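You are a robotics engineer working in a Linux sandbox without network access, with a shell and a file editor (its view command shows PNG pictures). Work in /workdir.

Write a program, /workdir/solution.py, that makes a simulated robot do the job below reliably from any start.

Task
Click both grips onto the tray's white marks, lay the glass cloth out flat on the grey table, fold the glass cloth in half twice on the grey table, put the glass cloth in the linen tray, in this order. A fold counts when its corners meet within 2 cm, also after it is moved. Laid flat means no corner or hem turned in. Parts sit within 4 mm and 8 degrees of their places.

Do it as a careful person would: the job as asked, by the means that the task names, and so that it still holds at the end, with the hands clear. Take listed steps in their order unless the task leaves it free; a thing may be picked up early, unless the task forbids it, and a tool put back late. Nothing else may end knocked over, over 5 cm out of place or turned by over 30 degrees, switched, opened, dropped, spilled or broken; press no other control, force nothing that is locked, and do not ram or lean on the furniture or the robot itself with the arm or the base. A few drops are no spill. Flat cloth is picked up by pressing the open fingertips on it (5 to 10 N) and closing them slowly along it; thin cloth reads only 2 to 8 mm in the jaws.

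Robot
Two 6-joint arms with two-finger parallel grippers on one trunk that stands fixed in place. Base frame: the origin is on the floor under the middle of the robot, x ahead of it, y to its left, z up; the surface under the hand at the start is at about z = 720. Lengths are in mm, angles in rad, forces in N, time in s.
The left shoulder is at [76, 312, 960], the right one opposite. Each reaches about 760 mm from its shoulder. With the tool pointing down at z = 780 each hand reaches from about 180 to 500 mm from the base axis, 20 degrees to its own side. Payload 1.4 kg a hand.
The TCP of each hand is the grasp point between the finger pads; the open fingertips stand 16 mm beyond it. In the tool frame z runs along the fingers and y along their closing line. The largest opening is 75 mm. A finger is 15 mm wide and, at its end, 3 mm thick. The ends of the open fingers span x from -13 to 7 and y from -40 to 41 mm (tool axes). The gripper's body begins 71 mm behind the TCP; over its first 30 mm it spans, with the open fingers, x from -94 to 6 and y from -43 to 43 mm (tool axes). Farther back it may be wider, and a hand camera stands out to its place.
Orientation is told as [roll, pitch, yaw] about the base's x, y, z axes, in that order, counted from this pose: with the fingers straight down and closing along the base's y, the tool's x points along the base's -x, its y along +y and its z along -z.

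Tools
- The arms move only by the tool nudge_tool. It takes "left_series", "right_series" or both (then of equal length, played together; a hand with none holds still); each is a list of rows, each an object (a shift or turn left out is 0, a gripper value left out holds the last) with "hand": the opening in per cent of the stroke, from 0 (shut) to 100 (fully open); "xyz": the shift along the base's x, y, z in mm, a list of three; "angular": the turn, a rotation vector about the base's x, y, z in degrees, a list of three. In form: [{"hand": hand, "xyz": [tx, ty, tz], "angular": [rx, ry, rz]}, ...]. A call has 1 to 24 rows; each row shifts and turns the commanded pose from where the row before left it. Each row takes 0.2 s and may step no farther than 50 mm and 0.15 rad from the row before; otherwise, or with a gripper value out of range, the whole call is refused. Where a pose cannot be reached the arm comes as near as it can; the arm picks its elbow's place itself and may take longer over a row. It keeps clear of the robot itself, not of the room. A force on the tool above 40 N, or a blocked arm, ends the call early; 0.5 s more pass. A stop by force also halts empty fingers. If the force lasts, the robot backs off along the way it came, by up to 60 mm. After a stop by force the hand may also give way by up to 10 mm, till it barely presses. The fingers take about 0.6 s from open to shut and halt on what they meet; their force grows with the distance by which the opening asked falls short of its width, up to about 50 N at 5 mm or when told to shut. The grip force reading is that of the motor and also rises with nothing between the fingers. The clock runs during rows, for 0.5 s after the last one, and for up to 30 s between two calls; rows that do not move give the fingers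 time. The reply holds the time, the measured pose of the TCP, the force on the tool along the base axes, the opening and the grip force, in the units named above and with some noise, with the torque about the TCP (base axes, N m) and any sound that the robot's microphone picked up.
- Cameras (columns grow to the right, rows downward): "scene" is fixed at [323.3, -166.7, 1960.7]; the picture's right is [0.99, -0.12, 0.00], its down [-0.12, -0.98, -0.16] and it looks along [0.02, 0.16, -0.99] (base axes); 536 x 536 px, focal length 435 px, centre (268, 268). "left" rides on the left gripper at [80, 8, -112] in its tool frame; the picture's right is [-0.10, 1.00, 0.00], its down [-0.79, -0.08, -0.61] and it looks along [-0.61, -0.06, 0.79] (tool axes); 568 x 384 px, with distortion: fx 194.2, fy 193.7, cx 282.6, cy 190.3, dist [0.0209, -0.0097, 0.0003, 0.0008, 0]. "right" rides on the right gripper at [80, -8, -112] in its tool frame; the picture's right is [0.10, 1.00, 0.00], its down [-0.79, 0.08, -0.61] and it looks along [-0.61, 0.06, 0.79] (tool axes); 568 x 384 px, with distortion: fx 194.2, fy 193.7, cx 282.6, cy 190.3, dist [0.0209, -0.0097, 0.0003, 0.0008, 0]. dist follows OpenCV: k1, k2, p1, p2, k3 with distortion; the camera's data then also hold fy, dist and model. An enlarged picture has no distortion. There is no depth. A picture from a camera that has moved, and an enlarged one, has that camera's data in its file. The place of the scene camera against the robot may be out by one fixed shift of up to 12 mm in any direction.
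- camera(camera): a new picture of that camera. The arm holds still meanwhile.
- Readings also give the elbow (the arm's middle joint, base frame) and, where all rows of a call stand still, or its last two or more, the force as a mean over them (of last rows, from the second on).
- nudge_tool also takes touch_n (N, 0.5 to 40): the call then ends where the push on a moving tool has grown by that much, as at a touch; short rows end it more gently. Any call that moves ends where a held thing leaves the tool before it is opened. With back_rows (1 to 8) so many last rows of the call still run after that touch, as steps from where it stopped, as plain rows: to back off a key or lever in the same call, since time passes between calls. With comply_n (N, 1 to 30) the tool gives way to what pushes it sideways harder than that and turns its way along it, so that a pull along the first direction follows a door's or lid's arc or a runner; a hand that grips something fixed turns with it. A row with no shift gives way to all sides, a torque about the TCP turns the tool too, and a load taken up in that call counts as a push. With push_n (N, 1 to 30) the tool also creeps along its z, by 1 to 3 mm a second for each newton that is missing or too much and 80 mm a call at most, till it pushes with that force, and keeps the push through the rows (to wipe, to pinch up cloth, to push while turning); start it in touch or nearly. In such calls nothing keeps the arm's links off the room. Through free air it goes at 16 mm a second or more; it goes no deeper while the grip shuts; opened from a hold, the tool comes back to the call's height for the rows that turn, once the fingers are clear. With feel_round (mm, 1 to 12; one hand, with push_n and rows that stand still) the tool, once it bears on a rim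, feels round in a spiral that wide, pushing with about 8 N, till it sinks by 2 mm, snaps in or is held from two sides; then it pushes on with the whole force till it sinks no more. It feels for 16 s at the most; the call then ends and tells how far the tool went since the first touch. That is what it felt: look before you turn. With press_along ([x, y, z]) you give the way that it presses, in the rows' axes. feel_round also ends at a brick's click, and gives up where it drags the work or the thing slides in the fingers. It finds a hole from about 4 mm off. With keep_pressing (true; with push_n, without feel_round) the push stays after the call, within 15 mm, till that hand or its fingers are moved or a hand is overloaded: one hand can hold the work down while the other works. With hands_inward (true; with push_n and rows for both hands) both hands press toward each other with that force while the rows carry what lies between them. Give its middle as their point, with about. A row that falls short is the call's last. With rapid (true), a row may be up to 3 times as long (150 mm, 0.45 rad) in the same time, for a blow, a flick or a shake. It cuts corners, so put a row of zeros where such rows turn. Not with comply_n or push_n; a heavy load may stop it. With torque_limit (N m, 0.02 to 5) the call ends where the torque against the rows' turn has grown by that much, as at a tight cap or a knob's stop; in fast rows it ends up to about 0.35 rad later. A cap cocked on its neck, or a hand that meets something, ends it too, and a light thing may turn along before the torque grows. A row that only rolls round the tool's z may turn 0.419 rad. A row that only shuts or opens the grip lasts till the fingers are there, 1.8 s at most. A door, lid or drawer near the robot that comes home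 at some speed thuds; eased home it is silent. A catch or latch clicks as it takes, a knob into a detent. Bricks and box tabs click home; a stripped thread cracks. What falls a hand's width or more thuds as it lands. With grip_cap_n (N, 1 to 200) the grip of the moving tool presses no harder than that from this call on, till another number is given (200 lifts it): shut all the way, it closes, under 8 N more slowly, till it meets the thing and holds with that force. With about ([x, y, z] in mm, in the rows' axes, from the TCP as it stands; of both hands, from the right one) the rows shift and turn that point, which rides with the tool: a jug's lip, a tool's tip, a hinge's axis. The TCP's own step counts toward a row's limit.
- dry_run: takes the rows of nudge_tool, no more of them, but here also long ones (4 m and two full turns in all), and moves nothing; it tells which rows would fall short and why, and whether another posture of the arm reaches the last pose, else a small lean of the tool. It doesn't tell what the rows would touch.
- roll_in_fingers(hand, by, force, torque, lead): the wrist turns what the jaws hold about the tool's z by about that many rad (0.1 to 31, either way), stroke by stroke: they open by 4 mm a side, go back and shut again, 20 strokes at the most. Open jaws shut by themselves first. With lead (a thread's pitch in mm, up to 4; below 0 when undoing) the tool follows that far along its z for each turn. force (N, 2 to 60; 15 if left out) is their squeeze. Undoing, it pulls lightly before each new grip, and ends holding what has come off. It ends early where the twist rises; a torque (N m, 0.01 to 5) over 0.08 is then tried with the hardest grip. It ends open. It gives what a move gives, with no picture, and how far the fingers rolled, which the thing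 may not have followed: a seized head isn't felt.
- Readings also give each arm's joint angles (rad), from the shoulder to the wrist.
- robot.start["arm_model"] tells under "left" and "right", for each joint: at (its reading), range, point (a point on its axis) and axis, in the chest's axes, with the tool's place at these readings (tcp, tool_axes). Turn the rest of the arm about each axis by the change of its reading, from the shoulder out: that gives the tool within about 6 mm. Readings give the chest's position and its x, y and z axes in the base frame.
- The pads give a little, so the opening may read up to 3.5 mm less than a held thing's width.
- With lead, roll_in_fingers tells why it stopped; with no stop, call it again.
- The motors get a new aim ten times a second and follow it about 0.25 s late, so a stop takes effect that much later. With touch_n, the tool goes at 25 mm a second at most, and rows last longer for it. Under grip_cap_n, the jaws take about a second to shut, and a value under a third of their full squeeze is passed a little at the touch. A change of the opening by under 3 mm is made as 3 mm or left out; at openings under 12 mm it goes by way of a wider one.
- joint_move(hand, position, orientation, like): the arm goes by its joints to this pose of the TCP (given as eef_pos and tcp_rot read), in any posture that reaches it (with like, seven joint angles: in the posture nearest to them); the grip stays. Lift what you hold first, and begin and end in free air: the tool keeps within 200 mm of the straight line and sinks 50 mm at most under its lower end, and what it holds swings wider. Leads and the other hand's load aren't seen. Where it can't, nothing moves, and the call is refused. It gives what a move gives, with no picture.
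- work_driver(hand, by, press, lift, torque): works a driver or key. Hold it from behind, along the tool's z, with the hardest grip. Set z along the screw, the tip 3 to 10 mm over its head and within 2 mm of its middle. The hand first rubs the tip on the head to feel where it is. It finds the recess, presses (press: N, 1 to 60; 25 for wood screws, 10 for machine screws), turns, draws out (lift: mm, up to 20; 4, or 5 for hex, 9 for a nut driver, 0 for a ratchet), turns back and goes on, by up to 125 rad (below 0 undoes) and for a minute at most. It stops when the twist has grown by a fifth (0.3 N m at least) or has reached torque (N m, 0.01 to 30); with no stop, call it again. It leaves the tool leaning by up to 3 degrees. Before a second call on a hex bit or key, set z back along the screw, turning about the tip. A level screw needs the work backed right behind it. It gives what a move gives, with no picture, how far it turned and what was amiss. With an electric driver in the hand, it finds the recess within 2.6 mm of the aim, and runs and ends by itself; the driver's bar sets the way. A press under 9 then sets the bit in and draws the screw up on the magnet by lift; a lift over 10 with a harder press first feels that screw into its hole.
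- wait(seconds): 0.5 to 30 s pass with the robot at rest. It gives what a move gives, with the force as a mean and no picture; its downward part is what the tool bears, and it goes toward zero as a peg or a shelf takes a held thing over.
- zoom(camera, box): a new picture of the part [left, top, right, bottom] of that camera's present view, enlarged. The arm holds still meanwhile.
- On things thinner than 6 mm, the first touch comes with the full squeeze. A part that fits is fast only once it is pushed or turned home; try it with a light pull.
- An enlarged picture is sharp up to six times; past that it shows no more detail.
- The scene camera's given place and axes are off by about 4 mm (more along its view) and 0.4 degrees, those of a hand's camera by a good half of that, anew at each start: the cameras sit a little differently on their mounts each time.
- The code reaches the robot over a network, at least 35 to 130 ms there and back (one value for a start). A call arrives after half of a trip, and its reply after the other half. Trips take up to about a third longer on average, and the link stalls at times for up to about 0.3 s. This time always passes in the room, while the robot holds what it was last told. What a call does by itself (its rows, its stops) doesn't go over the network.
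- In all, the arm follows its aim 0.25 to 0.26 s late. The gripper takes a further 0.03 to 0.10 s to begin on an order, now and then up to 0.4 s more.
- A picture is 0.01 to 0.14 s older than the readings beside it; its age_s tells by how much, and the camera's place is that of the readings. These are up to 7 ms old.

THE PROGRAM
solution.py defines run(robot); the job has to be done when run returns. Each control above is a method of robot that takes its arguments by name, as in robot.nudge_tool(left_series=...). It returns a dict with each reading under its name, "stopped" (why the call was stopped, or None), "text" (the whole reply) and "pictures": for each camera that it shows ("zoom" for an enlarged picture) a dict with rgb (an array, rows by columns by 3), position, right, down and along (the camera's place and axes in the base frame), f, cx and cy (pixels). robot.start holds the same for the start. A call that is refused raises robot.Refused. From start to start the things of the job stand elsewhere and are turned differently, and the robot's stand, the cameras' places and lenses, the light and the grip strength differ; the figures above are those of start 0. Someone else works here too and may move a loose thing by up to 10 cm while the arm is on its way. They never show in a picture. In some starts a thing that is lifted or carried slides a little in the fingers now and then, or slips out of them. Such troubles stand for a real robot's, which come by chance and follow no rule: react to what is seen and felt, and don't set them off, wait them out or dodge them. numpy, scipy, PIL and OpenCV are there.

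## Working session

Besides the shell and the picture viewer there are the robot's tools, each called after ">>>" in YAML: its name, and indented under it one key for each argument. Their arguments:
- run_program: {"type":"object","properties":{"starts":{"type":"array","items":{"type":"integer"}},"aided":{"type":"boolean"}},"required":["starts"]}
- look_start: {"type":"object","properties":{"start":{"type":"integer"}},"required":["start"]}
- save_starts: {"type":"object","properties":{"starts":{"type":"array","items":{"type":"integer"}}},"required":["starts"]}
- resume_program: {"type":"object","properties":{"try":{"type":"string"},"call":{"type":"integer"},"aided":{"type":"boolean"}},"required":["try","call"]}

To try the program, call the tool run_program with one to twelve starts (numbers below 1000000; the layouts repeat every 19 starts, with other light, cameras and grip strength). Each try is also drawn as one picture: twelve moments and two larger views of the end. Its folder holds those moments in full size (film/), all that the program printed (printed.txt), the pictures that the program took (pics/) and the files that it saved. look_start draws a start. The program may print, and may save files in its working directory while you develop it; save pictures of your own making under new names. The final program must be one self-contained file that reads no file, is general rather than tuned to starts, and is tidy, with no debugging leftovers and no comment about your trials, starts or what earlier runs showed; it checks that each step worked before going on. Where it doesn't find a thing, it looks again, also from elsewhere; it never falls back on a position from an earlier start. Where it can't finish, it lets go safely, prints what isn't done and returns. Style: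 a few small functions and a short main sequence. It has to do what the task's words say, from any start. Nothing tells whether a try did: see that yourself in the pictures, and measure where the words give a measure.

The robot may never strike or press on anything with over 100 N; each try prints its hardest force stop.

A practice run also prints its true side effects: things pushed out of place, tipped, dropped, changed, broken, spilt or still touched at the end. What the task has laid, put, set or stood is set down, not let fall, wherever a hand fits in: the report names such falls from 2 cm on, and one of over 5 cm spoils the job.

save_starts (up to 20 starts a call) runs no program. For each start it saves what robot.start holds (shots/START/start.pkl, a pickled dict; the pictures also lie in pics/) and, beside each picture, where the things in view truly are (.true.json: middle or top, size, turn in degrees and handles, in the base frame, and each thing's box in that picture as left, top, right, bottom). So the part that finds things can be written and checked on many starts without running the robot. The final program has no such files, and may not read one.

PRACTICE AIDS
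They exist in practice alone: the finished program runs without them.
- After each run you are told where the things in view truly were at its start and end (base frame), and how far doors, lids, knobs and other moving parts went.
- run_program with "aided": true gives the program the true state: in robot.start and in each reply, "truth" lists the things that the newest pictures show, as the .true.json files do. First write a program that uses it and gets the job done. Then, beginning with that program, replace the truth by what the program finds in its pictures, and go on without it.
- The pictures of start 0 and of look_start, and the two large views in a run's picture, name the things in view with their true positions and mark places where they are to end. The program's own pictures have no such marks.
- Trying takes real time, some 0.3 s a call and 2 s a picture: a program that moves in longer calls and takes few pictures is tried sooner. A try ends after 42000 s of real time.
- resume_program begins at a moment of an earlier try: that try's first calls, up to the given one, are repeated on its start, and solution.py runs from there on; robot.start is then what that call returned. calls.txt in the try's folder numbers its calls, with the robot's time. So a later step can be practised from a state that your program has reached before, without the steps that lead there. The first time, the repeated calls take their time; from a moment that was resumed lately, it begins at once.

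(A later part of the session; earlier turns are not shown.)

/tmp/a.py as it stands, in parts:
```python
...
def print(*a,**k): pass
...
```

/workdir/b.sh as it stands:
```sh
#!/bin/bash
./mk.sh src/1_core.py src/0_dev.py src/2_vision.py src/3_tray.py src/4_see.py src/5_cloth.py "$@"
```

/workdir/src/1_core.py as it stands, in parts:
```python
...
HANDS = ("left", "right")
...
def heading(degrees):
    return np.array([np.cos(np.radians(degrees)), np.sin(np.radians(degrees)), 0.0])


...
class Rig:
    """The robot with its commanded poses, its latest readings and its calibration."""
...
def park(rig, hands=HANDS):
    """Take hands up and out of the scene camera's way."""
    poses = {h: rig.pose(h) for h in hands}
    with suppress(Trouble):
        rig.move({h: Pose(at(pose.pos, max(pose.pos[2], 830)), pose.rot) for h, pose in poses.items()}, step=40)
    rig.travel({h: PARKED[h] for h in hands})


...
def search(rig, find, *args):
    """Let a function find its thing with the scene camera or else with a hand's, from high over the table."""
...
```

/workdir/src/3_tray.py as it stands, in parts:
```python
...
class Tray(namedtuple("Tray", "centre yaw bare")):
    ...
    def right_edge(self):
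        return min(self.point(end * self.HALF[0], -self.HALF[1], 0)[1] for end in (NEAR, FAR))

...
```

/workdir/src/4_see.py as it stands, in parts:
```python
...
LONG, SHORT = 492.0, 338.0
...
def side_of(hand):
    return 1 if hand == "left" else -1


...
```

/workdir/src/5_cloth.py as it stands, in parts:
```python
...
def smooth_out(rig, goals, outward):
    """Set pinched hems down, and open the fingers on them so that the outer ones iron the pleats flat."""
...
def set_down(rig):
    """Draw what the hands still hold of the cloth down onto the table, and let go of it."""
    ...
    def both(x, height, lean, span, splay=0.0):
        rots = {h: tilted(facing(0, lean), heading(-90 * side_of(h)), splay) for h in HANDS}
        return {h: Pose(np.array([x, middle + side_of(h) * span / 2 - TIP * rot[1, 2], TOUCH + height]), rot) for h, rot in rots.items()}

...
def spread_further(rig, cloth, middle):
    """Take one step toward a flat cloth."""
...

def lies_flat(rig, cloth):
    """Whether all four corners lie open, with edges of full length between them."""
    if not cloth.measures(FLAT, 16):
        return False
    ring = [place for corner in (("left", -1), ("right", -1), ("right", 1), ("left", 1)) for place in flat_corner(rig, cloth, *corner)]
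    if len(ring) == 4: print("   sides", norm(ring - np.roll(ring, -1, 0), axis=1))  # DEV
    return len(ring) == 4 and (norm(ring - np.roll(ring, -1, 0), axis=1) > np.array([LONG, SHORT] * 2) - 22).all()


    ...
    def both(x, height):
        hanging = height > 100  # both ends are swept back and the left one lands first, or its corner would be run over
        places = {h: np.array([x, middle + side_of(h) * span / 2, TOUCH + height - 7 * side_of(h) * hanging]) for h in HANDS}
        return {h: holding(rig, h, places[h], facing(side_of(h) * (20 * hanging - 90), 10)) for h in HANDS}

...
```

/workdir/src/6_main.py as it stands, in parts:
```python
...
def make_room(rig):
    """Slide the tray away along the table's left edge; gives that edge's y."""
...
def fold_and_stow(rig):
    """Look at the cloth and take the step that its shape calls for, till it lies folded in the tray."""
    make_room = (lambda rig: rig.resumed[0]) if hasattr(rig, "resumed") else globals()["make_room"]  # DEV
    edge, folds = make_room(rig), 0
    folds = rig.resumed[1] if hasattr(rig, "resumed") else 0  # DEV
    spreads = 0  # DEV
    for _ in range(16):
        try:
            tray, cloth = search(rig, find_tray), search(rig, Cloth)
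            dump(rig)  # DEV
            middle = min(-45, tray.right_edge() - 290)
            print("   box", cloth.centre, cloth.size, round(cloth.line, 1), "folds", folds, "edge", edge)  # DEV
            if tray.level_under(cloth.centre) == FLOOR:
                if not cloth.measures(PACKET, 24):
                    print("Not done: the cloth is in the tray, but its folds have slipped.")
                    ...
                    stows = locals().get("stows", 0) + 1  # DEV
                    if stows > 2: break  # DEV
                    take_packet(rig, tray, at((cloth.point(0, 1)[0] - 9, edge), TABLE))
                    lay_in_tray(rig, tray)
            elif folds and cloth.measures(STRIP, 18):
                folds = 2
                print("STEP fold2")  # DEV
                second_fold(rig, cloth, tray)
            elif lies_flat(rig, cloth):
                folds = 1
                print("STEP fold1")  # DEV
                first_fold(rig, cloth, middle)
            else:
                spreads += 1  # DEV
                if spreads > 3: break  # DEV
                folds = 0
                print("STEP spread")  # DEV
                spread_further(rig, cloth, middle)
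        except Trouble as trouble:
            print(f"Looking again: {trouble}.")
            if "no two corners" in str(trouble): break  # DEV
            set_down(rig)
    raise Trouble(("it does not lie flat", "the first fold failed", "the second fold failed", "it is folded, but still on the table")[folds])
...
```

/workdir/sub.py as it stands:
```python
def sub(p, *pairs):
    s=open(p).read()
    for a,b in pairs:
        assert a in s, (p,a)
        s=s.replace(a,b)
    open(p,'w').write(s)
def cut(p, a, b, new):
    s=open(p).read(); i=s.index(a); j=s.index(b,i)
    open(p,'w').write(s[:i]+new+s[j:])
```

View /workdir/m.png

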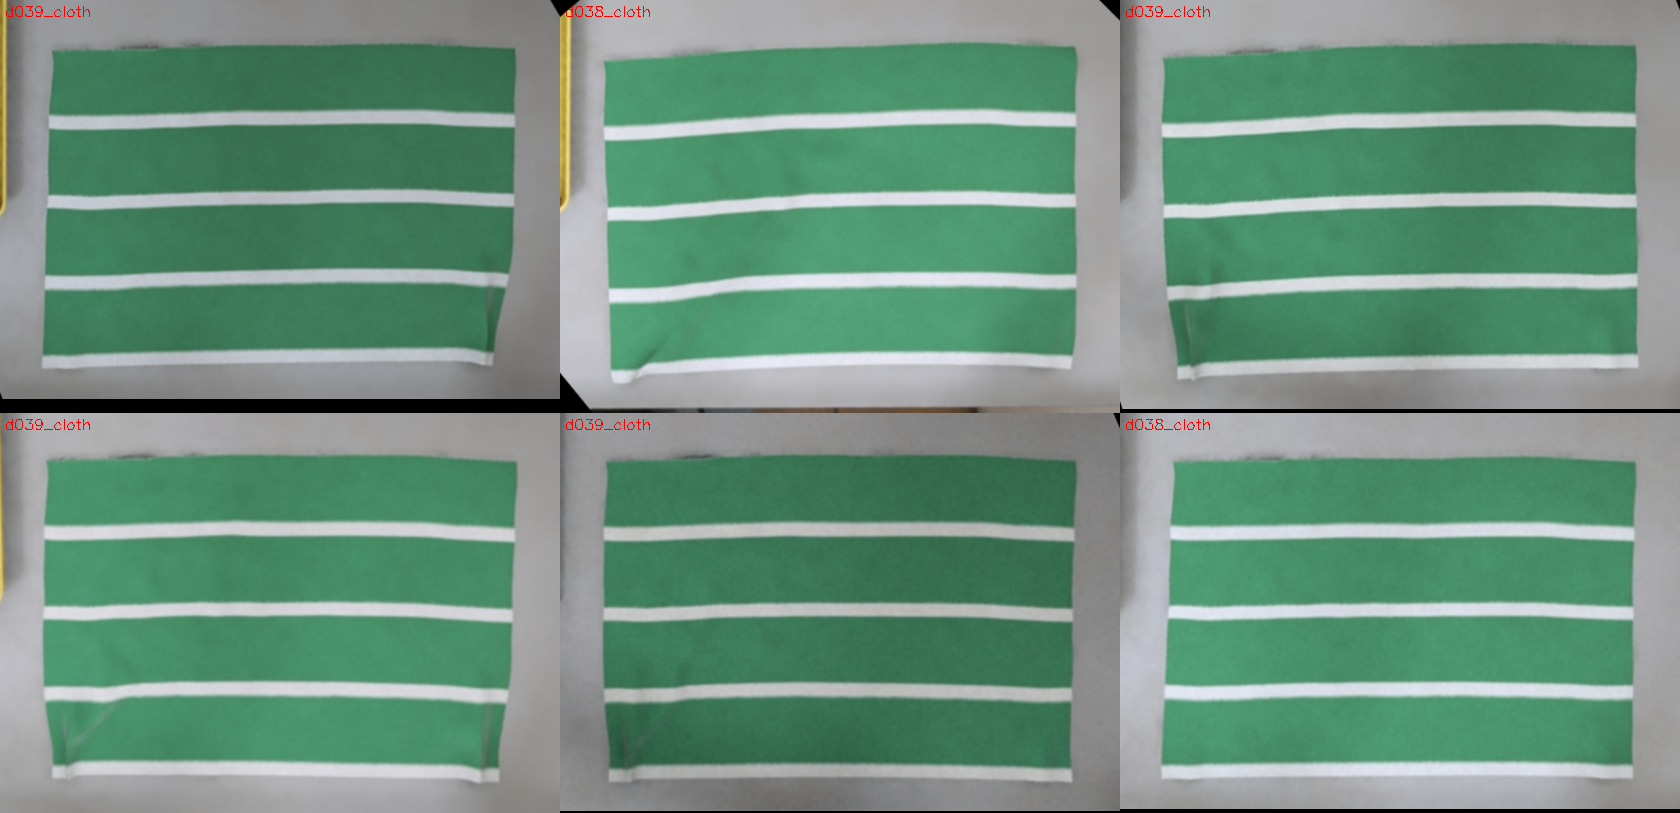

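```bash
cd /workdir; python3 - <<'E'
import glob,re
import numpy as np
R=[]
for f in glob.glob('runs/1[5-8]*_start*/log.txt'):
    last=None
    for l in open(f):
        if 'TRUE cloth' in l: last=l
        if l.startswith('   sides') and last:
            m=re.search(r'\]\] (\S+) (\S+) 01',last); t=[float(x) for x in re.findall(r'\d+\.\d*',last.split('13:')[1])]
            R.append([float(x) for x in re.findall(r'\d+\.\d*',l)]+[float(m[1]),float(m[2]),t[3],t[1]])
R=np.array(sorted(R)); np.set_printoptions(suppress=True,linewidth=150); print(len(R)); print(R[:45]); print(R[:,1:4].min(0))
E
```

```text
95
[[453.3  328.6  487.8  332.     0.97 735.   459.7  488.  ]
 [455.5  330.4  485.7  326.8    0.97 735.   462.   487.  ]
 [460.7  319.5  490.1  330.     0.97 746.   436.2  491.2 ]
 [461.   320.5  480.3  331.1    0.97 740.   459.1  486.6 ]
 [461.8  322.2  481.9  331.7    0.96 739.   484.9  486.  ]
 [462.9  332.6  483.7  332.4    0.96 734.   465.   485.  ]
 [463.1  320.9  481.3  331.5    0.96 741.   436.5  485.1 ]
 [463.8  320.8  482.8  329.9    0.96 746.   433.7  484.  ]
 [465.2  330.4  484.1  328.6    0.97 735.   469.2  485.2 ]
 [465.7  323.4  484.1  332.     0.96 741.   431.1  485.3 ]
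 [467.7  331.8  488.4  330.1    0.97 734.   476.7  488.8 ]
 [468.4  329.8  482.1  332.3    0.97 735.   472.   486.  ]
 [469.5  332.5  484.9  332.7    0.96 735.   472.   486.  ]
 [469.7  329.2  482.8  329.2    0.97 732.   473.2  488.1 ]
 [470.4  328.4  486.4  328.2    0.97 735.   476.   488.  ]
 [470.8  328.2  484.3  333.7    0.97 736.   473.4  485.3 ]
 [470.9  330.1  485.5  327.4    0.97 735.   471.2  487.3 ]
 [472.2  332.4  487.6  330.7    0.97 734.   476.2  488.1 ]
 [472.3  333.4  487.9  331.8    0.97 736.   474.2  486.2 ]
 [472.6  331.2  487.6  328.5    0.98 736.   473.   490.  ]
 [474.4  326.7  485.   326.2    0.97 734.   474.1  487.  ]
 [475.   329.2  481.5  330.1    0.99 726.   481.1  489.3 ]
 [475.1  331.7  486.8  334.     0.98 734.   479.   487.  ]
 [475.2  331.2  487.3  327.6    0.98 735.   472.   487.  ]
 [475.3  329.8  488.1  330.9    0.99 736.   479.2  489.1 ]
 [475.6  332.1  485.2  333.3    0.98 735.   477.1  486.1 ]
 [476.   329.6  485.9  333.1    0.98 736.   472.2  486.1 ]
 [476.3  333.7  486.2  329.2    0.99 734.   475.   487.1 ]
 [476.4  331.3  488.3  328.9    0.98 733.   482.4  488.6 ]
 [478.6  331.2  478.9  330.     0.98 727.   480.6  482.8 ]
 [479.   328.8  486.6  327.7    0.98 733.   480.   489.  ]
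 [480.8  323.6  488.5  325.     0.97 731.   481.1  493.1 ]
 [481.6  323.7  487.4  328.1    0.97 734.   481.2  489.4 ]
 [482.1  328.   483.7  326.7    0.99 728.   489.1  488.  ]
 [482.2  333.6  486.9  329.2    0.98 734.   477.   484.  ]
 [483.2  324.2  485.7  332.     0.97 734.   487.1  487.  ]
 [483.9  324.5  488.9  329.9    0.98 735.   485.   490.  ]
 [483.9  331.3  489.4  326.5    0.98 732.   482.2  490.3 ]
 [484.4  329.7  487.1  331.5    0.99 730.   485.2  487.2 ]
 [484.8  332.   489.1  334.     0.98 733.   481.2  488.1 ]
 [485.   326.7  478.4  332.9    0.99 729.   489.6  484.5 ]
 [485.8  327.2  483.5  327.1    0.98 727.   490.1  488.1 ]
 [485.9  327.3  483.8  328.4    0.98 726.   487.1  485.1 ]
 [486.2  327.3  480.6  331.5    0.99 726.   490.2  486.2 ]
 [486.5  327.7  479.9  329.     0.97 727.   491.1  486.1 ]]
[319.5 478.4 325. ]
```

```bash
cd /workdir; ls runs | grep ^158; ls runs/158_start$(ls runs | grep ^158_start | head -1 | sed 's/.*start//') | grep -v png; grep -c "" /dev/null; grep -H "sides" runs/158_start*/log.txt; ls -d src_old*; grep -n "smooth_out(rig, both" src_old1[2-7]/5_cloth.py | cut -c1-200
```

```text
158_start61
158_start63
158_start64
158_start65
158_start67
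158_start68
158_start70
158_start71
158_start72
158_start73
158_start74
158_start75
calls.txt
log.txt
printed.txt
solution.py
0
runs/158_start61/log.txt:   sides [465.7 323.4 484.1 332. ]
runs/158_start64/log.txt:   sides [481.6 323.7 487.4 328.1]
runs/158_start65/log.txt:   sides [476.  329.6 485.9 333.1]
runs/158_start67/log.txt:   sides [461.  320.5 480.3 331.1]
runs/158_start68/log.txt:   sides [463.1 320.9 481.3 331.5]
runs/158_start70/log.txt:   sides [463.8 320.8 482.8 329.9]
runs/158_start71/log.txt:   sides [483.9 331.3 489.4 326.5]
runs/158_start72/log.txt:   sides [483.2 324.2 485.7 332. ]
runs/158_start73/log.txt:   sides [487.3 329.  483.  330.8]
runs/158_start74/log.txt:   sides [478.6 331.2 478.9 330. ]
runs/158_start75/log.txt:   sides [488.6 329.8 480.5 331.9]
src_old10
src_old11
src_old12
src_old13
src_old14
src_old15
src_old16
src_old17
src_old18
src_old4
src_old5
src_old6
src_old7
src_old8
src_old9
src_old12/5_cloth.py:208:    smooth_out(rig, both(end + 2, 0, 0, span), {h: side_of(h) * heading(90) for h in HANDS})
src_old13/5_cloth.py:208:    smooth_out(rig, both(end + 2, 0, 0, span), {h: side_of(h) * heading(90) for h in HANDS})
src_old14/5_cloth.py:213:    smooth_out(rig, both(end + 2, 0, 0, span), {h: side_of(h) * heading(90) for h in HANDS})
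src_old15/5_cloth.py:213:    smooth_out(rig, both(end + 2, 0, 0, span), {h: side_of(h) * heading(90) for h in HANDS})
src_old16/5_cloth.py:213:    smooth_out(rig, both(end + 2, 0, 0, span), {h: side_of(h) * heading(90) for h in HANDS})
src_old17/5_cloth.py:213:    smooth_out(rig, both(end + 2, 0, 0, span), {h: side_of(h) * heading(90) for h in HANDS})
```

```bash
cd /workdir && grep -A14 "^def smooth_out" runs/158_start61/solution.py; grep -B4 "smooth_out(rig, both" runs/158_start61/solution.py; grep -h "peek down\|peek opened" runs/158_start{61,67,68,70}/log.txt | cut -c1-170
```

```text
def smooth_out(rig, goals, outward):
    """Set pinched hems down, and open the fingers on them so that the outer ones iron the pleats flat."""
    rig.settle({h: raised(goal, 8) for h, goal in goals.items()}, within=2, tries=2)
    rig.move({h: raised(goal, 1) for h, goal in goals.items()}, step=8)
    rig.press(goals, 5)
    openings = np.linspace(14, PINCH, 4)
    paths = {h: [Pose(goal.pos + opening * (outward[h] / 2 + 0.02 * UP), tilted(goal.rot, outward[h], 3.5)) for opening in openings] for h, goal in goals.items()}
    rig.move(paths, load=5 * UP, openings=openings)
    peek(rig, goals, "opened")  # DEV
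    rig.move({h: [raised(rig.pose(h), height) for height in (0, 45)] for h in goals}, step=12)


def set_down(rig):
    """Draw what the hands still hold of the cloth down onto the table, and let go of it."""
    poses = {h: rig.pose(h) for h in HANDS if 1 < rig.width(h) < 8 and rig.pose(h).pos[2] > TOUCH + 45}
    rig.move(through(both(430, 170, 45, span - 15), both(540, SHORT, 68, span), both(far, SHORT, 82, span)), step=25)
    span = tighten(rig, lambda span: both(far, SHORT, 82, span), span, LONG - 20)
    peek(rig, [], f"hang {far} {end}")  # DEV
    rig.move(through(both(far, SHORT - 35, 80, span), both(end + 90, 90, 30, span), both(end + 5, 30, 3, span), both(end, 18, 0, span)), step=20)
    smooth_out(rig, both(end + 2, 0, 0, span), {h: side_of(h) * heading(90) for h in HANDS})
   peek opened [[300, 100, 737], [301, -351, 737]] c0 [287 131 732] 0-3 [-13 427  11] 1-2 [ 16 486   0] 0-1 [-332   15   11] 3-2 [-303   74    0]
   peek opened [[296, 90, 738], [295, -343, 737]] c0 [293 121 720] 0-3 [-11 427  -1] 1-2 [ 23 490   0] 0-1 [-332   26   -1] 3-2 [-298   89    0]
   peek opened [[297, 180, 738], [297, -264, 738]] c0 [295 211 720] 0-3 [-19 452  -1] 1-2 [ 24 486   1] 0-1 [-331   28   -2] 3-2 [-288   62    0]
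   peek opened [[287, -238, 739]] c0 [282 193 721] 0-3 [-28 451   1] 1-2 [ 12 490   0] 0-1 [-334   10    0] 3-2 [-294   49   -1]
   peek opened [[307, 155, 737], [307, -303, 737]] c0 [285 185 721] 0-3 [-22 441   0] 1-2 [  9 485   1] 0-1 [-331   22   -1] 3-2 [-300   66    0]
   peek opened [[309, 128, 737], [308, -277, 738]] c0 [294 108 721] 0-3 [-21 373 -11] 1-2 [  6 493   0] 0-1 [-319  -45    0] 3-2 [-292   75   11]
   peek opened [[295, 193, 737], [297, -268, 737]] c0 [284 237 720] 0-3 [-28 436  -1] 1-2 [ -6 484   1] 0-1 [-332   11   -2] 3-2 [-310   59    0]
   peek opened [[284, -220, 738]] c0 [262 202 721] 0-3 [-45 399  -8] 1-2 [-15 494   0] 0-1 [-334  -26    0] 3-2 [-304   69    8]
   peek opened [[276, -221, 738]] c0 [257 207 721] 0-3 [-38 411  -9] 1-2 [  4 488   0] 0-1 [-336   -9    0] 3-2 [-294   68    9]
```

```bash
cd /workdir && ls dev | tr '\n' ' '; cat dev/nog.py 2>/dev/null
```

```text
_nog.py _p.py _v.py a1.py a2.py a3.py act.py b1.py b2.py b3.py c1.py c2.py c3.py c4.py c5.py c6.py c7.py c8.py c9.py d1.py d2.py d3.py d4.py drift.py e1.py e2.py e3.py e4.py e5.py e6.py edges.py f1.py fitcal.py fitcal2.py g1.py g2.py h1.py k1.py k2.py k3.py k4.py k5.py k6.py kin.py lib.py mouth.py mt.py occ.py off.py p1.py p2.py p3.py pic.py pk2.py q1.py q2.py q3.py q4.py q5.py q6.py r1.py r2.py r3.py r4.py reach2.py reach3.py reach4.py s1.py s2.py s3.py s4.py sp.py t1.py t10.py t11.py t12.py t13.py t14.py t15.py t16.py t17.py t2.py t3.py t4.py t5.py t6.py t7.py t8.py t9.py u1.py u2.py u3.py u4.py u5.py u6.py u7.py u8.py v1.py v2.py vis.py x1.py x2.py x3.py x4.py x5.py y1.py y2.py y3.py y4.py y5.py y6.py y7.py y8.py y9.py z1.py z2.py 
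```

```bash
cd /workdir && cat dev/_nog.py | tail -12; cat > dev/i1.py <<'E'

def run(robot):
    rig = Rig(robot)
    park(rig)
    make_room(rig)
    lays = 0
    for _ in range(4):
        try:
            tray, cloth = search(rig, find_tray), search(rig, Cloth)
            lies_flat(rig, cloth)
            if _ == 3: break
            print("STEP spread")
            spread_further(rig, cloth, min(-45, tray.right_edge() - 290))
        except Trouble as trouble:
            print(f"Looking again: {trouble}.")
            set_down(rig)
E
python3 - <<'E'
from sub import sub
sub('src/5_cloth.py',
('smooth_out(rig, both(end + 2, 0, 0, span), {h: side_of(h) * heading(90) for h in HANDS})','smooth_out(rig, both(end + 2, 0, 0, span, -3), {h: side_of(h) * heading(90) for h in HANDS})'))
E
./b.sh src/6_main.py dev/i1.py
```

```text
    rig = Rig(robot)
    try:
        park(rig)
        home = find_tray(rig)
        pass
        fold_and_stow(rig, make_room(rig))
        print("STEP home")  # DEV
        bring_tray(rig, home)
        Cloth(rig)  # DEV
    except Trouble as trouble:
        builtins.print("FAILED", trouble)  # DEV
        let_go(rig, HANDS)
built
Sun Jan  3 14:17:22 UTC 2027
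```

>>> run_program:
  starts: [103,104,112,119,500,120,121,122,123,124,125,126]
  aided: true

```text
start 103: the program ran to its end; ended at 286 s after 276 calls; force stops 0; side effects: none; picture: runs/186_start103/film.png
truly, at the start (base frame, mm): linen tray middle [446.0, 254.0, 740.0], turned -87.0 degrees; tray grip middle [395.0, 271.0, 736.0], turned -87.0 degrees; tray grip middle [497.0, 237.0, 736.0], turned -87.0 degrees; glass cloth middle [489.0, -268.0, 738.0], its own corners [[434.0, -154.0, 721.0], [576.0, -178.0, 721.0], [482.0, -300.0, 743.0], [325.0, -360.0, 722.0]], 30% lying open; grey table top [597.0, -61.0, 720.0], turned -90.0 degrees; linen tray top [446.0, 254.0, 725.0], turned 3.0 degrees
truly, at the end (base frame, mm): linen tray middle [619.0, 293.0, 740.0], turned -92.0 degrees; tray grip middle [570.0, 315.0, 736.0], turned -92.0 degrees; tray grip middle [669.0, 272.0, 736.0], turned -92.0 degrees; glass cloth middle [462.0, -109.0, 721.0], its own corners [[298.0, 142.0, 722.0], [632.0, 125.0, 722.0], [620.0, -364.0, 721.0], [286.0, -328.0, 724.0]], 98% lying open; grey table top [597.0, -61.0, 720.0], turned -90.0 degrees; linen tray top [619.0, 293.0, 725.0], turned -2.0 degrees

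start 104: the program ran to its end; ended at 273 s after 274 calls; force stops 0; side effects: none; picture: runs/186_start104/film.png
truly, at the start (base frame, mm): linen tray middle [505.0, 218.0, 740.0], turned -92.0 degrees; tray grip middle [456.0, 240.0, 736.0], turned -92.0 degrees; tray grip middle [555.0, 196.0, 736.0], turned -92.0 degrees; glass cloth middle [539.0, -318.0, 738.0], its own corners [[484.0, -204.0, 721.0], [626.0, -228.0, 721.0], [532.0, -350.0, 743.0], [375.0, -410.0, 722.0]], 30% lying open; grey table top [647.0, -111.0, 720.0], turned -90.0 degrees; linen tray top [505.0, 218.0, 725.0], turned -2.0 degrees
truly, at the end (base frame, mm): linen tray middle [611.0, 241.0, 740.0], turned -90.0 degrees; tray grip middle [561.0, 261.0, 736.0], turned -90.0 degrees; tray grip middle [661.0, 221.0, 736.0], turned -90.0 degrees; glass cloth middle [457.0, -182.0, 721.0], its own corners [[278.0, 55.0, 721.0], [612.0, 68.0, 721.0], [632.0, -419.0, 721.0], [299.0, -434.0, 721.0]], 99% lying open; grey table top [647.0, -111.0, 720.0], turned -90.0 degrees; linen tray top [611.0, 241.0, 725.0], turned 0.0 degrees

start 112: the program ran to its end; ended at 259 s after 276 calls; force stops 0; side effects: none; picture: runs/186_start112/film.png
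truly, at the start (base frame, mm): linen tray middle [397.0, 372.0, 740.0], turned -91.0 degrees; tray grip middle [348.0, 393.0, 736.0], turned -91.0 degrees; tray grip middle [447.0, 351.0, 736.0], turned -91.0 degrees; glass cloth middle [439.0, -168.0, 738.0], its own corners [[384.0, -54.0, 721.0], [526.0, -78.0, 721.0], [432.0, -200.0, 743.0], [275.0, -260.0, 722.0]], 30% lying open; grey table top [547.0, 39.0, 720.0], turned -90.0 degrees; linen tray top [397.0, 372.0, 725.0], turned -1.0 degrees
truly, at the end (base frame, mm): linen tray middle [620.0, 385.0, 740.0], turned -91.0 degrees; tray grip middle [570.0, 407.0, 736.0], turned -91.0 degrees; tray grip middle [669.0, 364.0, 736.0], turned -91.0 degrees; glass cloth middle [459.0, -35.0, 721.0], its own corners [[285.0, 197.0, 723.0], [618.0, 210.0, 721.0], [628.0, -279.0, 721.0], [294.0, -273.0, 725.0]], 98% lying open; grey table top [547.0, 39.0, 720.0], turned -90.0 degrees; linen tray top [620.0, 385.0, 725.0], turned -1.0 degrees

start 119: the program ran to its end; ended at 257 s after 269 calls; force stops 0; side effects: none; picture: runs/186_start119/film.png
truly, at the start (base frame, mm): linen tray middle [447.0, 250.0, 740.0], turned -99.0 degrees; tray grip middle [401.0, 278.0, 736.0], turned -99.0 degrees; tray grip middle [493.0, 222.0, 736.0], turned -99.0 degrees; glass cloth middle [489.0, -268.0, 738.0], its own corners [[434.0, -154.0, 721.0], [576.0, -178.0, 721.0], [482.0, -300.0, 743.0], [325.0, -360.0, 722.0]], 30% lying open; grey table top [597.0, -61.0, 720.0], turned -90.0 degrees; linen tray top [447.0, 250.0, 725.0], turned -9.0 degrees
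truly, at the end (base frame, mm): linen tray middle [624.0, 287.0, 740.0], turned -91.0 degrees; tray grip middle [575.0, 308.0, 736.0], turned -91.0 degrees; tray grip middle [674.0, 266.0, 736.0], turned -91.0 degrees; glass cloth middle [470.0, -126.0, 721.0], its own corners [[292.0, 116.0, 721.0], [627.0, 120.0, 721.0], [640.0, -369.0, 721.0], [308.0, -375.0, 721.0]], 99% lying open; grey table top [597.0, -61.0, 720.0], turned -90.0 degrees; linen tray top [624.0, 287.0, 725.0], turned -1.0 degrees

start 500: the program ran to its end; ended at 257 s after 273 calls; force stops 0; side effects: none; picture: runs/186_start500/film.png
truly, at the start (base frame, mm): linen tray middle [392.0, 369.0, 740.0], turned -91.0 degrees; tray grip middle [343.0, 390.0, 736.0], turned -91.0 degrees; tray grip middle [442.0, 348.0, 736.0], turned -91.0 degrees; glass cloth middle [439.0, -168.0, 738.0], its own corners [[384.0, -54.0, 721.0], [526.0, -78.0, 721.0], [432.0, -200.0, 743.0], [275.0, -260.0, 722.0]], 30% lying open; grey table top [547.0, 39.0, 720.0], turned -90.0 degrees; linen tray top [392.0, 369.0, 725.0], turned -1.0 degrees
truly, at the end (base frame, mm): linen tray middle [611.0, 390.0, 740.0], turned -90.0 degrees; tray grip middle [561.0, 410.0, 736.0], turned -90.0 degrees; tray grip middle [661.0, 370.0, 736.0], turned -90.0 degrees; glass cloth middle [450.0, -46.0, 721.0], its own corners [[279.0, 199.0, 721.0], [615.0, 196.0, 721.0], [616.0, -291.0, 721.0], [283.0, -293.0, 721.0]], 99% lying open; grey table top [547.0, 39.0, 720.0], turned -90.0 degrees; linen tray top [611.0, 390.0, 725.0], turned 0.0 degrees

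start 120: the program ran to its end; ended at 275 s after 279 calls; force stops 0; side effects: none; picture: runs/186_start120/film.png
truly, at the start (base frame, mm): linen tray middle [392.0, 369.0, 740.0], turned -91.0 degrees; tray grip middle [343.0, 390.0, 736.0], turned -91.0 degrees; tray grip middle [442.0, 348.0, 736.0], turned -91.0 degrees; glass cloth middle [439.0, -168.0, 738.0], its own corners [[384.0, -54.0, 721.0], [526.0, -78.0, 721.0], [432.0, -200.0, 743.0], [275.0, -260.0, 722.0]], 30% lying open; grey table top [547.0, 39.0, 720.0], turned -90.0 degrees; linen tray top [392.0, 369.0, 725.0], turned -1.0 degrees
truly, at the end (base frame, mm): linen tray middle [617.0, 385.0, 740.0], turned -90.0 degrees; tray grip middle [567.0, 405.0, 736.0], turned -90.0 degrees; tray grip middle [667.0, 364.0, 736.0], turned -90.0 degrees; glass cloth middle [454.0, -40.0, 721.0], its own corners [[288.0, 210.0, 721.0], [623.0, 199.0, 721.0], [615.0, -290.0, 721.0], [283.0, -285.0, 723.0]], 100% lying open; grey table top [547.0, 39.0, 720.0], turned -90.0 degrees; linen tray top [617.0, 385.0, 725.0], turned 0.0 degrees

start 121: the program ran to its end; ended at 270 s after 270 calls; force stops 0; side effects: none; picture: runs/186_start121/film.png
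truly, at the start (base frame, mm): linen tray middle [392.0, 319.0, 740.0], turned -91.0 degrees; tray grip middle [343.0, 340.0, 736.0], turned -91.0 degrees; tray grip middle [442.0, 298.0, 736.0], turned -91.0 degrees; glass cloth middle [439.0, -218.0, 738.0], its own corners [[384.0, -104.0, 721.0], [526.0, -128.0, 721.0], [432.0, -250.0, 743.0], [275.0, -310.0, 722.0]], 30% lying open; grey table top [547.0, -11.0, 720.0], turned -90.0 degrees; linen tray top [392.0, 319.0, 725.0], turned -1.0 degrees
truly, at the end (base frame, mm): linen tray middle [627.0, 340.0, 740.0], turned -92.0 degrees; tray grip middle [577.0, 362.0, 736.0], turned -92.0 degrees; tray grip middle [676.0, 319.0, 736.0], turned -92.0 degrees; glass cloth middle [463.0, -63.0, 721.0], its own corners [[302.0, 192.0, 721.0], [634.0, 170.0, 722.0], [622.0, -315.0, 721.0], [288.0, -293.0, 723.0]], 98% lying open; grey table top [547.0, -11.0, 720.0], turned -90.0 degrees; linen tray top [627.0, 340.0, 725.0], turned -2.0 degrees

start 122: the program ran to its end; ended at 268 s after 274 calls; force stops 0; side effects: none; picture: runs/186_start122/film.png
truly, at the start (base frame, mm): linen tray middle [446.0, 254.0, 740.0], turned -87.0 degrees; tray grip middle [395.0, 271.0, 736.0], turned -87.0 degrees; tray grip middle [497.0, 237.0, 736.0], turned -87.0 degrees; glass cloth middle [489.0, -268.0, 738.0], its own corners [[434.0, -154.0, 721.0], [576.0, -178.0, 721.0], [482.0, -300.0, 743.0], [325.0, -360.0, 722.0]], 30% lying open; grey table top [597.0, -61.0, 720.0], turned -90.0 degrees; linen tray top [446.0, 254.0, 725.0], turned 3.0 degrees
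truly, at the end (base frame, mm): linen tray middle [600.0, 289.0, 740.0], turned -92.0 degrees; tray grip middle [551.0, 311.0, 736.0], turned -92.0 degrees; tray grip middle [650.0, 268.0, 736.0], turned -92.0 degrees; glass cloth middle [452.0, -129.0, 721.0], its own corners [[285.0, 121.0, 721.0], [617.0, 110.0, 721.0], [615.0, -377.0, 721.0], [280.0, -367.0, 722.0]], 97% lying open; grey table top [597.0, -61.0, 720.0], turned -90.0 degrees; linen tray top [600.0, 289.0, 725.0], turned -2.0 degrees

start 123: the program ran to its end; ended at 274 s after 275 calls; force stops 0; side effects: none; picture: runs/186_start123/film.png
truly, at the start (base frame, mm): linen tray middle [505.0, 218.0, 740.0], turned -92.0 degrees; tray grip middle [456.0, 240.0, 736.0], turned -92.0 degrees; tray grip middle [555.0, 196.0, 736.0], turned -92.0 degrees; glass cloth middle [539.0, -318.0, 738.0], its own corners [[484.0, -204.0, 721.0], [626.0, -228.0, 721.0], [532.0, -350.0, 743.0], [375.0, -410.0, 722.0]], 30% lying open; grey table top [647.0, -111.0, 720.0], turned -90.0 degrees; linen tray top [505.0, 218.0, 725.0], turned -2.0 degrees
truly, at the end (base frame, mm): linen tray middle [604.0, 237.0, 740.0], turned -91.0 degrees; tray grip middle [555.0, 257.0, 736.0], turned -91.0 degrees; tray grip middle [654.0, 216.0, 736.0], turned -91.0 degrees; glass cloth middle [458.0, -181.0, 721.0], its own corners [[284.0, 64.0, 721.0], [619.0, 63.0, 721.0], [626.0, -425.0, 721.0], [294.0, -425.0, 721.0]], 100% lying open; grey table top [647.0, -111.0, 720.0], turned -90.0 degrees; linen tray top [604.0, 237.0, 725.0], turned -1.0 degrees

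start 124: the program ran to its end; ended at 266 s after 275 calls; force stops 0; side effects: none; picture: runs/186_start124/film.png
truly, at the start (base frame, mm): linen tray middle [401.0, 353.0, 740.0], turned -92.0 degrees; tray grip middle [352.0, 375.0, 736.0], turned -92.0 degrees; tray grip middle [450.0, 331.0, 736.0], turned -92.0 degrees; glass cloth middle [439.0, -168.0, 738.0], its own corners [[384.0, -54.0, 721.0], [526.0, -78.0, 721.0], [432.0, -200.0, 743.0], [275.0, -260.0, 722.0]], 30% lying open; grey table top [547.0, 39.0, 720.0], turned -90.0 degrees; linen tray top [401.0, 353.0, 725.0], turned -2.0 degrees
truly, at the end (base frame, mm): linen tray middle [621.0, 388.0, 740.0], turned -91.0 degrees; tray grip middle [571.0, 408.0, 736.0], turned -91.0 degrees; tray grip middle [671.0, 367.0, 736.0], turned -91.0 degrees; glass cloth middle [460.0, -37.0, 721.0], its own corners [[294.0, 213.0, 721.0], [629.0, 203.0, 721.0], [619.0, -288.0, 721.0], [290.0, -281.0, 721.0]], 99% lying open; grey table top [547.0, 39.0, 720.0], turned -90.0 degrees; linen tray top [621.0, 388.0, 725.0], turned -1.0 degrees

start 125: the program ran to its end; ended at 262 s after 261 calls; force stops 0; side effects: none; picture: runs/186_start125/film.png
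truly, at the start (base frame, mm): linen tray middle [392.0, 298.0, 740.0], turned -86.0 degrees; tray grip middle [341.0, 314.0, 736.0], turned -86.0 degrees; tray grip middle [443.0, 281.0, 736.0], turned -86.0 degrees; glass cloth middle [439.0, -218.0, 738.0], its own corners [[384.0, -104.0, 721.0], [526.0, -128.0, 721.0], [432.0, -250.0, 743.0], [275.0, -310.0, 722.0]], 30% lying open; grey table top [547.0, -11.0, 720.0], turned -90.0 degrees; linen tray top [392.0, 298.0, 725.0], turned 4.0 degrees
truly, at the end (base frame, mm): linen tray middle [621.0, 345.0, 740.0], turned -90.0 degrees; tray grip middle [571.0, 365.0, 736.0], turned -90.0 degrees; tray grip middle [670.0, 324.0, 736.0], turned -90.0 degrees; glass cloth middle [458.0, -69.0, 721.0], its own corners [[288.0, 179.0, 721.0], [621.0, 172.0, 722.0], [623.0, -316.0, 721.0], [289.0, -314.0, 722.0]], 98% lying open; grey table top [547.0, -11.0, 720.0], turned -90.0 degrees; linen tray top [621.0, 345.0, 725.0], turned 0.0 degrees

start 126: the program ran to its end; ended at 259 s after 274 calls; force stops 0; side effects: none; picture: runs/186_start126/film.png
truly, at the start (base frame, mm): linen tray middle [499.0, 259.0, 740.0], turned -95.0 degrees; tray grip middle [451.0, 283.0, 736.0], turned -95.0 degrees; tray grip middle [547.0, 234.0, 736.0], turned -95.0 degrees; glass cloth middle [539.0, -268.0, 738.0], its own corners [[484.0, -154.0, 721.0], [626.0, -178.0, 721.0], [532.0, -300.0, 743.0], [375.0, -360.0, 722.0]], 30% lying open; grey table top [647.0, -61.0, 720.0], turned -90.0 degrees; linen tray top [499.0, 259.0, 725.0], turned -5.0 degrees
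truly, at the end (base frame, mm): linen tray middle [629.0, 288.0, 740.0], turned -92.0 degrees; tray grip middle [579.0, 309.0, 736.0], turned -92.0 degrees; tray grip middle [678.0, 266.0, 736.0], turned -92.0 degrees; glass cloth middle [466.0, -135.0, 721.0], its own corners [[300.0, 116.0, 721.0], [634.0, 103.0, 721.0], [624.0, -385.0, 721.0], [295.0, -379.0, 723.0]], 98% lying open; grey table top [647.0, -61.0, 720.0], turned -90.0 degrees; linen tray top [629.0, 288.0, 725.0], turned -2.0 degrees
```

```bash
cd /workdir; cat > dev/u9.py <<'E'
import glob,re,sys
import numpy as np
num=lambda s:[float(x) for x in re.findall(r'-?\d+\.?\d*',s)]
for run in sys.argv[1:]:
  for f in sorted(glob.glob(f'runs/{run}_start*/log.txt')):
    w=[];o=None
    for l in open(f):
        if 'peek pinched' in l: w.append(num(l)[0])
        if 'peek down' in l or ('peek opened' in l and l.count('], [')):
            hands=np.array(num(l.split('c0')[0])).reshape(2,3); c0=np.array(num(l.split('c0')[1].split('0-3 ')[0])); c3=c0-num(l.split('0-3 ')[1].split('1-2 ')[0])
            if 'down' in l: d=(hands,c0,c3)
            else: o=(hands,c0,c3)
        if 'TRUE cloth' in l and o:
            m=re.search(r'\]\] (\S+) (\S+) 01',l); t=num(l.split('13:')[1])
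            print(f.split('/')[1], 'w R,L',w[-2:],'flap L,R',d[1][1]-d[0][0,1],d[0][1,1]-d[2][1],'hem',d[0][0,0]-d[1][0],d[0][1,0]-d[2][0],'span',d[0][0,1]-d[0][1,1],'| open span',o[0][0,1]-o[0][1,1],'beyond',o[1][1]-o[0][0,1]-21,o[0][1,1]-21-o[2][1],'len',o[1][1]-o[2][1],'->',t[3],m[1],m[2]); o=None
E
python3 dev/u9.py 186 185
```

```text
186_start103 w R,L [2.3, 2.0] flap L,R 10.0 6.0 hem 10.0 0.0 span 422.0 | open span 478.0 beyond -1.0 -44.0 len 475.0 -> 471.1 0.98 735.0
186_start103 w R,L [2.3, 2.9] flap L,R 13.0 7.0 hem 0.0 -6.0 span 421.0 | open span 472.0 beyond 5.0 -11.0 len 508.0 -> 470.2 0.98 727.0
186_start104 w R,L [2.0, 2.5] flap L,R 25.0 -4.0 hem 16.0 7.0 span 415.0 | open span 455.0 beyond 18.0 -10.0 len 505.0 -> 492.1 0.99 726.0
186_start104 w R,L [2.2, 2.0] flap L,R 27.0 -3.0 hem 5.0 0.0 span 416.0 | open span 461.0 beyond -7.0 2.0 len 498.0 -> 489.5 0.99 726.0
186_start112 w R,L [2.7, 2.1] flap L,R 27.0 0.0 hem 17.0 -1.0 span 411.0 | open span 496.0 beyond -38.0 -6.0 len 494.0 -> 491.7 0.99 728.0
186_start112 w R,L [2.1, 2.2] flap L,R 29.0 -1.0 hem 8.0 2.0 span 412.0 | open span 476.0 beyond -22.0 -49.0 len 447.0 -> 470.1 0.98 735.0
186_start119 w R,L [2.7, 2.1] flap L,R 20.0 -1.0 hem 6.0 -5.0 span 416.0 | open span 468.0 beyond -34.0 -5.0 len 471.0 -> 479.2 0.98 734.0
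186_start119 w R,L [2.2, 2.2] flap L,R 22.0 2.0 hem 3.0 -15.0 span 415.0 | open span 453.0 beyond 17.0 -3.0 len 509.0 -> 491.3 0.99 726.0
186_start120 w R,L [2.2, 2.9] flap L,R 23.0 3.0 hem 12.0 7.0 span 413.0 | open span 475.0 beyond 18.0 -34.0 len 501.0 -> 494.1 1.0 726.0
186_start120 w R,L [2.2, 2.2] flap L,R 25.0 5.0 hem 7.0 12.0 span 410.0 | open span 455.0 beyond 18.0 -7.0 len 508.0 -> 495.0 1.0 726.0
186_start121 w R,L [2.6, 2.0] flap L,R 19.0 4.0 hem 4.0 -10.0 span 414.0 | open span 456.0 beyond 10.0 -1.0 len 507.0 -> 484.2 0.99 727.0
186_start121 w R,L [2.6, 2.6] flap L,R 24.0 3.0 hem -2.0 -4.0 span 412.0 | open span 475.0 beyond 23.0 -53.0 len 487.0 -> 485.2 0.98 727.0
186_start122 w R,L [2.8, 2.0] flap L,R 5.0 11.0 hem 26.0 18.0 span 419.0 | open span 482.0 beyond -47.0 0.0 len 477.0 -> 477.3 0.99 726.0
186_start122 w R,L [2.5, 2.2] flap L,R 9.0 11.0 hem 14.0 14.0 span 420.0 | open span 463.0 beyond 2.0 1.0 len 508.0 -> 488.0 0.97 726.0
186_start123 w R,L [2.6, 2.6] flap L,R 4.0 16.0 hem 19.0 11.0 span 418.0 | open span 459.0 beyond -6.0 9.0 len 504.0 -> 491.1 0.99 727.0
186_start123 w R,L [2.4, 2.4] flap L,R 6.0 16.0 hem 10.0 7.0 span 418.0 | open span 459.0 beyond -3.0 10.0 len 508.0 -> 489.1 1.0 726.0
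186_start124 w R,L [2.2, 2.1] flap L,R 24.0 -2.0 hem 4.0 3.0 span 414.0 | open span 458.0 beyond 12.0 -5.0 len 507.0 -> 479.0 0.98 726.0
186_start124 w R,L [2.2, 2.1] flap L,R 27.0 1.0 hem -1.0 4.0 span 411.0 | open span 452.0 beyond 19.0 -4.0 len 509.0 -> 494.0 0.99 727.0
186_start125 w R,L [2.3, 2.6] flap L,R 13.0 11.0 hem 14.0 1.0 span 411.0 | open span 448.0 beyond 6.0 8.0 len 504.0 -> 493.0 0.99 726.0
186_start125 w R,L [2.3, 2.3] flap L,R 15.0 12.0 hem 7.0 3.0 span 411.0 | open span 446.0 beyond 11.0 7.0 len 506.0 -> 493.0 0.98 727.0
186_start126 w R,L [2.7, 2.1] flap L,R 13.0 16.0 hem -1.0 0.0 span 408.0 | open span 444.0 beyond 9.0 11.0 len 506.0 -> 494.0 0.99 728.0
186_start126 w R,L [2.4, 2.1] flap L,R 17.0 15.0 hem -4.0 -2.0 span 406.0 | open span 443.0 beyond 11.0 10.0 len 506.0 -> 495.0 0.98 727.0
186_start500 w R,L [2.1, 2.1] flap L,R 23.0 3.0 hem 11.0 10.0 span 411.0 | open span 466.0 beyond -20.0 3.0 len 491.0 -> 492.2 0.99 729.0
186_start500 w R,L [2.1, 2.6] flap L,R 27.0 1.0 hem 2.0 11.0 span 412.0 | open span 482.0 beyond -21.0 -5.0 len 498.0 -> 492.0 0.99 726.0
185_start103 w R,L [2.9, 2.6] flap L,R 6.0 9.0 hem 7.0 1.0 span 421.0 | open span 476.0 beyond 0.0 -41.0 len 477.0 -> 472.0 0.97 735.0
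185_start103 w R,L [3.2, 2.6] flap L,R 9.0 9.0 hem 0.0 -6.0 span 394.0 | open span 457.0 beyond -2.0 7.0 len 504.0 -> 489.0 0.98 727.0
185_start104 w R,L [2.0, 1.5] flap L,R 27.0 -9.0 hem 17.0 4.0 span 417.0 | open span 460.0 beyond -3.0 -14.0 len 485.0 -> 473.2 0.97 732.0
185_start104 w R,L [2.2, 2.0] flap L,R 30.0 -7.0 hem 7.0 -3.0 span 417.0 | open span 462.0 beyond 18.0 -15.0 len 507.0 -> 494.3 1.0 726.0
185_start112 w R,L [2.2, 2.1] flap L,R 25.0 1.0 hem 16.0 -1.0 span 411.0 | open span 467.0 beyond -16.0 -18.0 len 475.0 -> 474.2 0.97 736.0
185_start114 w R,L [2.7, 2.3] flap L,R 12.0 11.0 hem 14.0 23.0 span 411.0 | open span 448.0 beyond 11.0 2.0 len 503.0 -> 493.2 0.99 727.0
185_start115 w R,L [2.8, 2.1] flap L,R 12.0 18.0 hem 10.0 2.0 span 406.0 | open span 448.0 beyond 5.0 11.0 len 506.0 -> 495.0 1.0 726.0
185_start116 w R,L [2.3, 2.1] flap L,R 9.0 16.0 hem 2.0 -14.0 span 408.0 | open span 451.0 beyond -2.0 13.0 len 504.0 -> 490.2 0.98 726.0
185_start117 w R,L [2.2, 2.1] flap L,R 15.0 12.0 hem 22.0 -6.0 span 408.0 | open span 462.0 beyond 9.0 -12.0 len 501.0 -> 490.4 0.98 728.0
185_start118 w R,L [2.2, 2.0] flap L,R 4.0 23.0 hem 3.0 3.0 span 410.0 | open span 451.0 beyond -3.0 14.0 len 504.0 -> 493.1 0.99 728.0
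185_start119 w R,L [2.9, 2.1] flap L,R 18.0 -3.0 hem 7.0 0.0 span 420.0 | open span 479.0 beyond -20.0 -54.0 len 447.0 -> 462.0 0.97 735.0
185_start119 w R,L [2.2, 2.2] flap L,R 21.0 0.0 hem 4.0 -7.0 span 419.0 | open span 468.0 beyond 15.0 -17.0 len 508.0 -> 492.1 0.99 728.0
185_start500 w R,L [2.9, 2.1] flap L,R 25.0 2.0 hem 19.0 15.0 span 411.0 | open span 458.0 beyond -14.0 -7.0 len 479.0 -> 479.0 0.98 734.0
185_start506 w R,L [2.0, 2.5] flap L,R 9.0 19.0 hem 4.0 9.0 span 409.0 | open span 448.0 beyond 0.0 14.0 len 504.0 -> 492.1 0.99 727.0
185_start511 w R,L [2.4, 2.2] flap L,R 13.0 12.0 hem 24.0 5.0 span 411.0 | open span 463.0 beyond -25.0 -5.0 len 475.0 -> 482.4 0.98 733.0
```

```bash
cd /workdir && python3 - <<'E'
from sub import sub
sub('src/5_cloth.py',
('smooth_out(rig, both(end + 2, 0, 0, span, -3),','smooth_out(rig, both(end + 2, 0, 0, span - 14, -3),'),
('''def lies_flat(rig, cloth):
    """Whether all four corners lie open, with edges of full length between them."""''','''def lies_flat(rig, cloth, pleat):
    """Whether all four corners lie open, with edges of full length between them; the pinched one may lack a pleat's length."""'''),
('np.array([LONG, SHORT] * 2) - 22).all()','np.array([LONG, SHORT] * 2) - (pleat, 22, 22, 22)).all()'))
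sub('src/6_main.py',
('    for _ in range(16):','    for step in range(18):'),
('elif lies_flat(rig, cloth):','elif lies_flat(rig, cloth, 12 if step < 5 else 22):'),
('if spreads > 3: break','if spreads > 6: break'))
E
./b.sh src/6_main.py
```

```text
built
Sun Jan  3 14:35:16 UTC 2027
```

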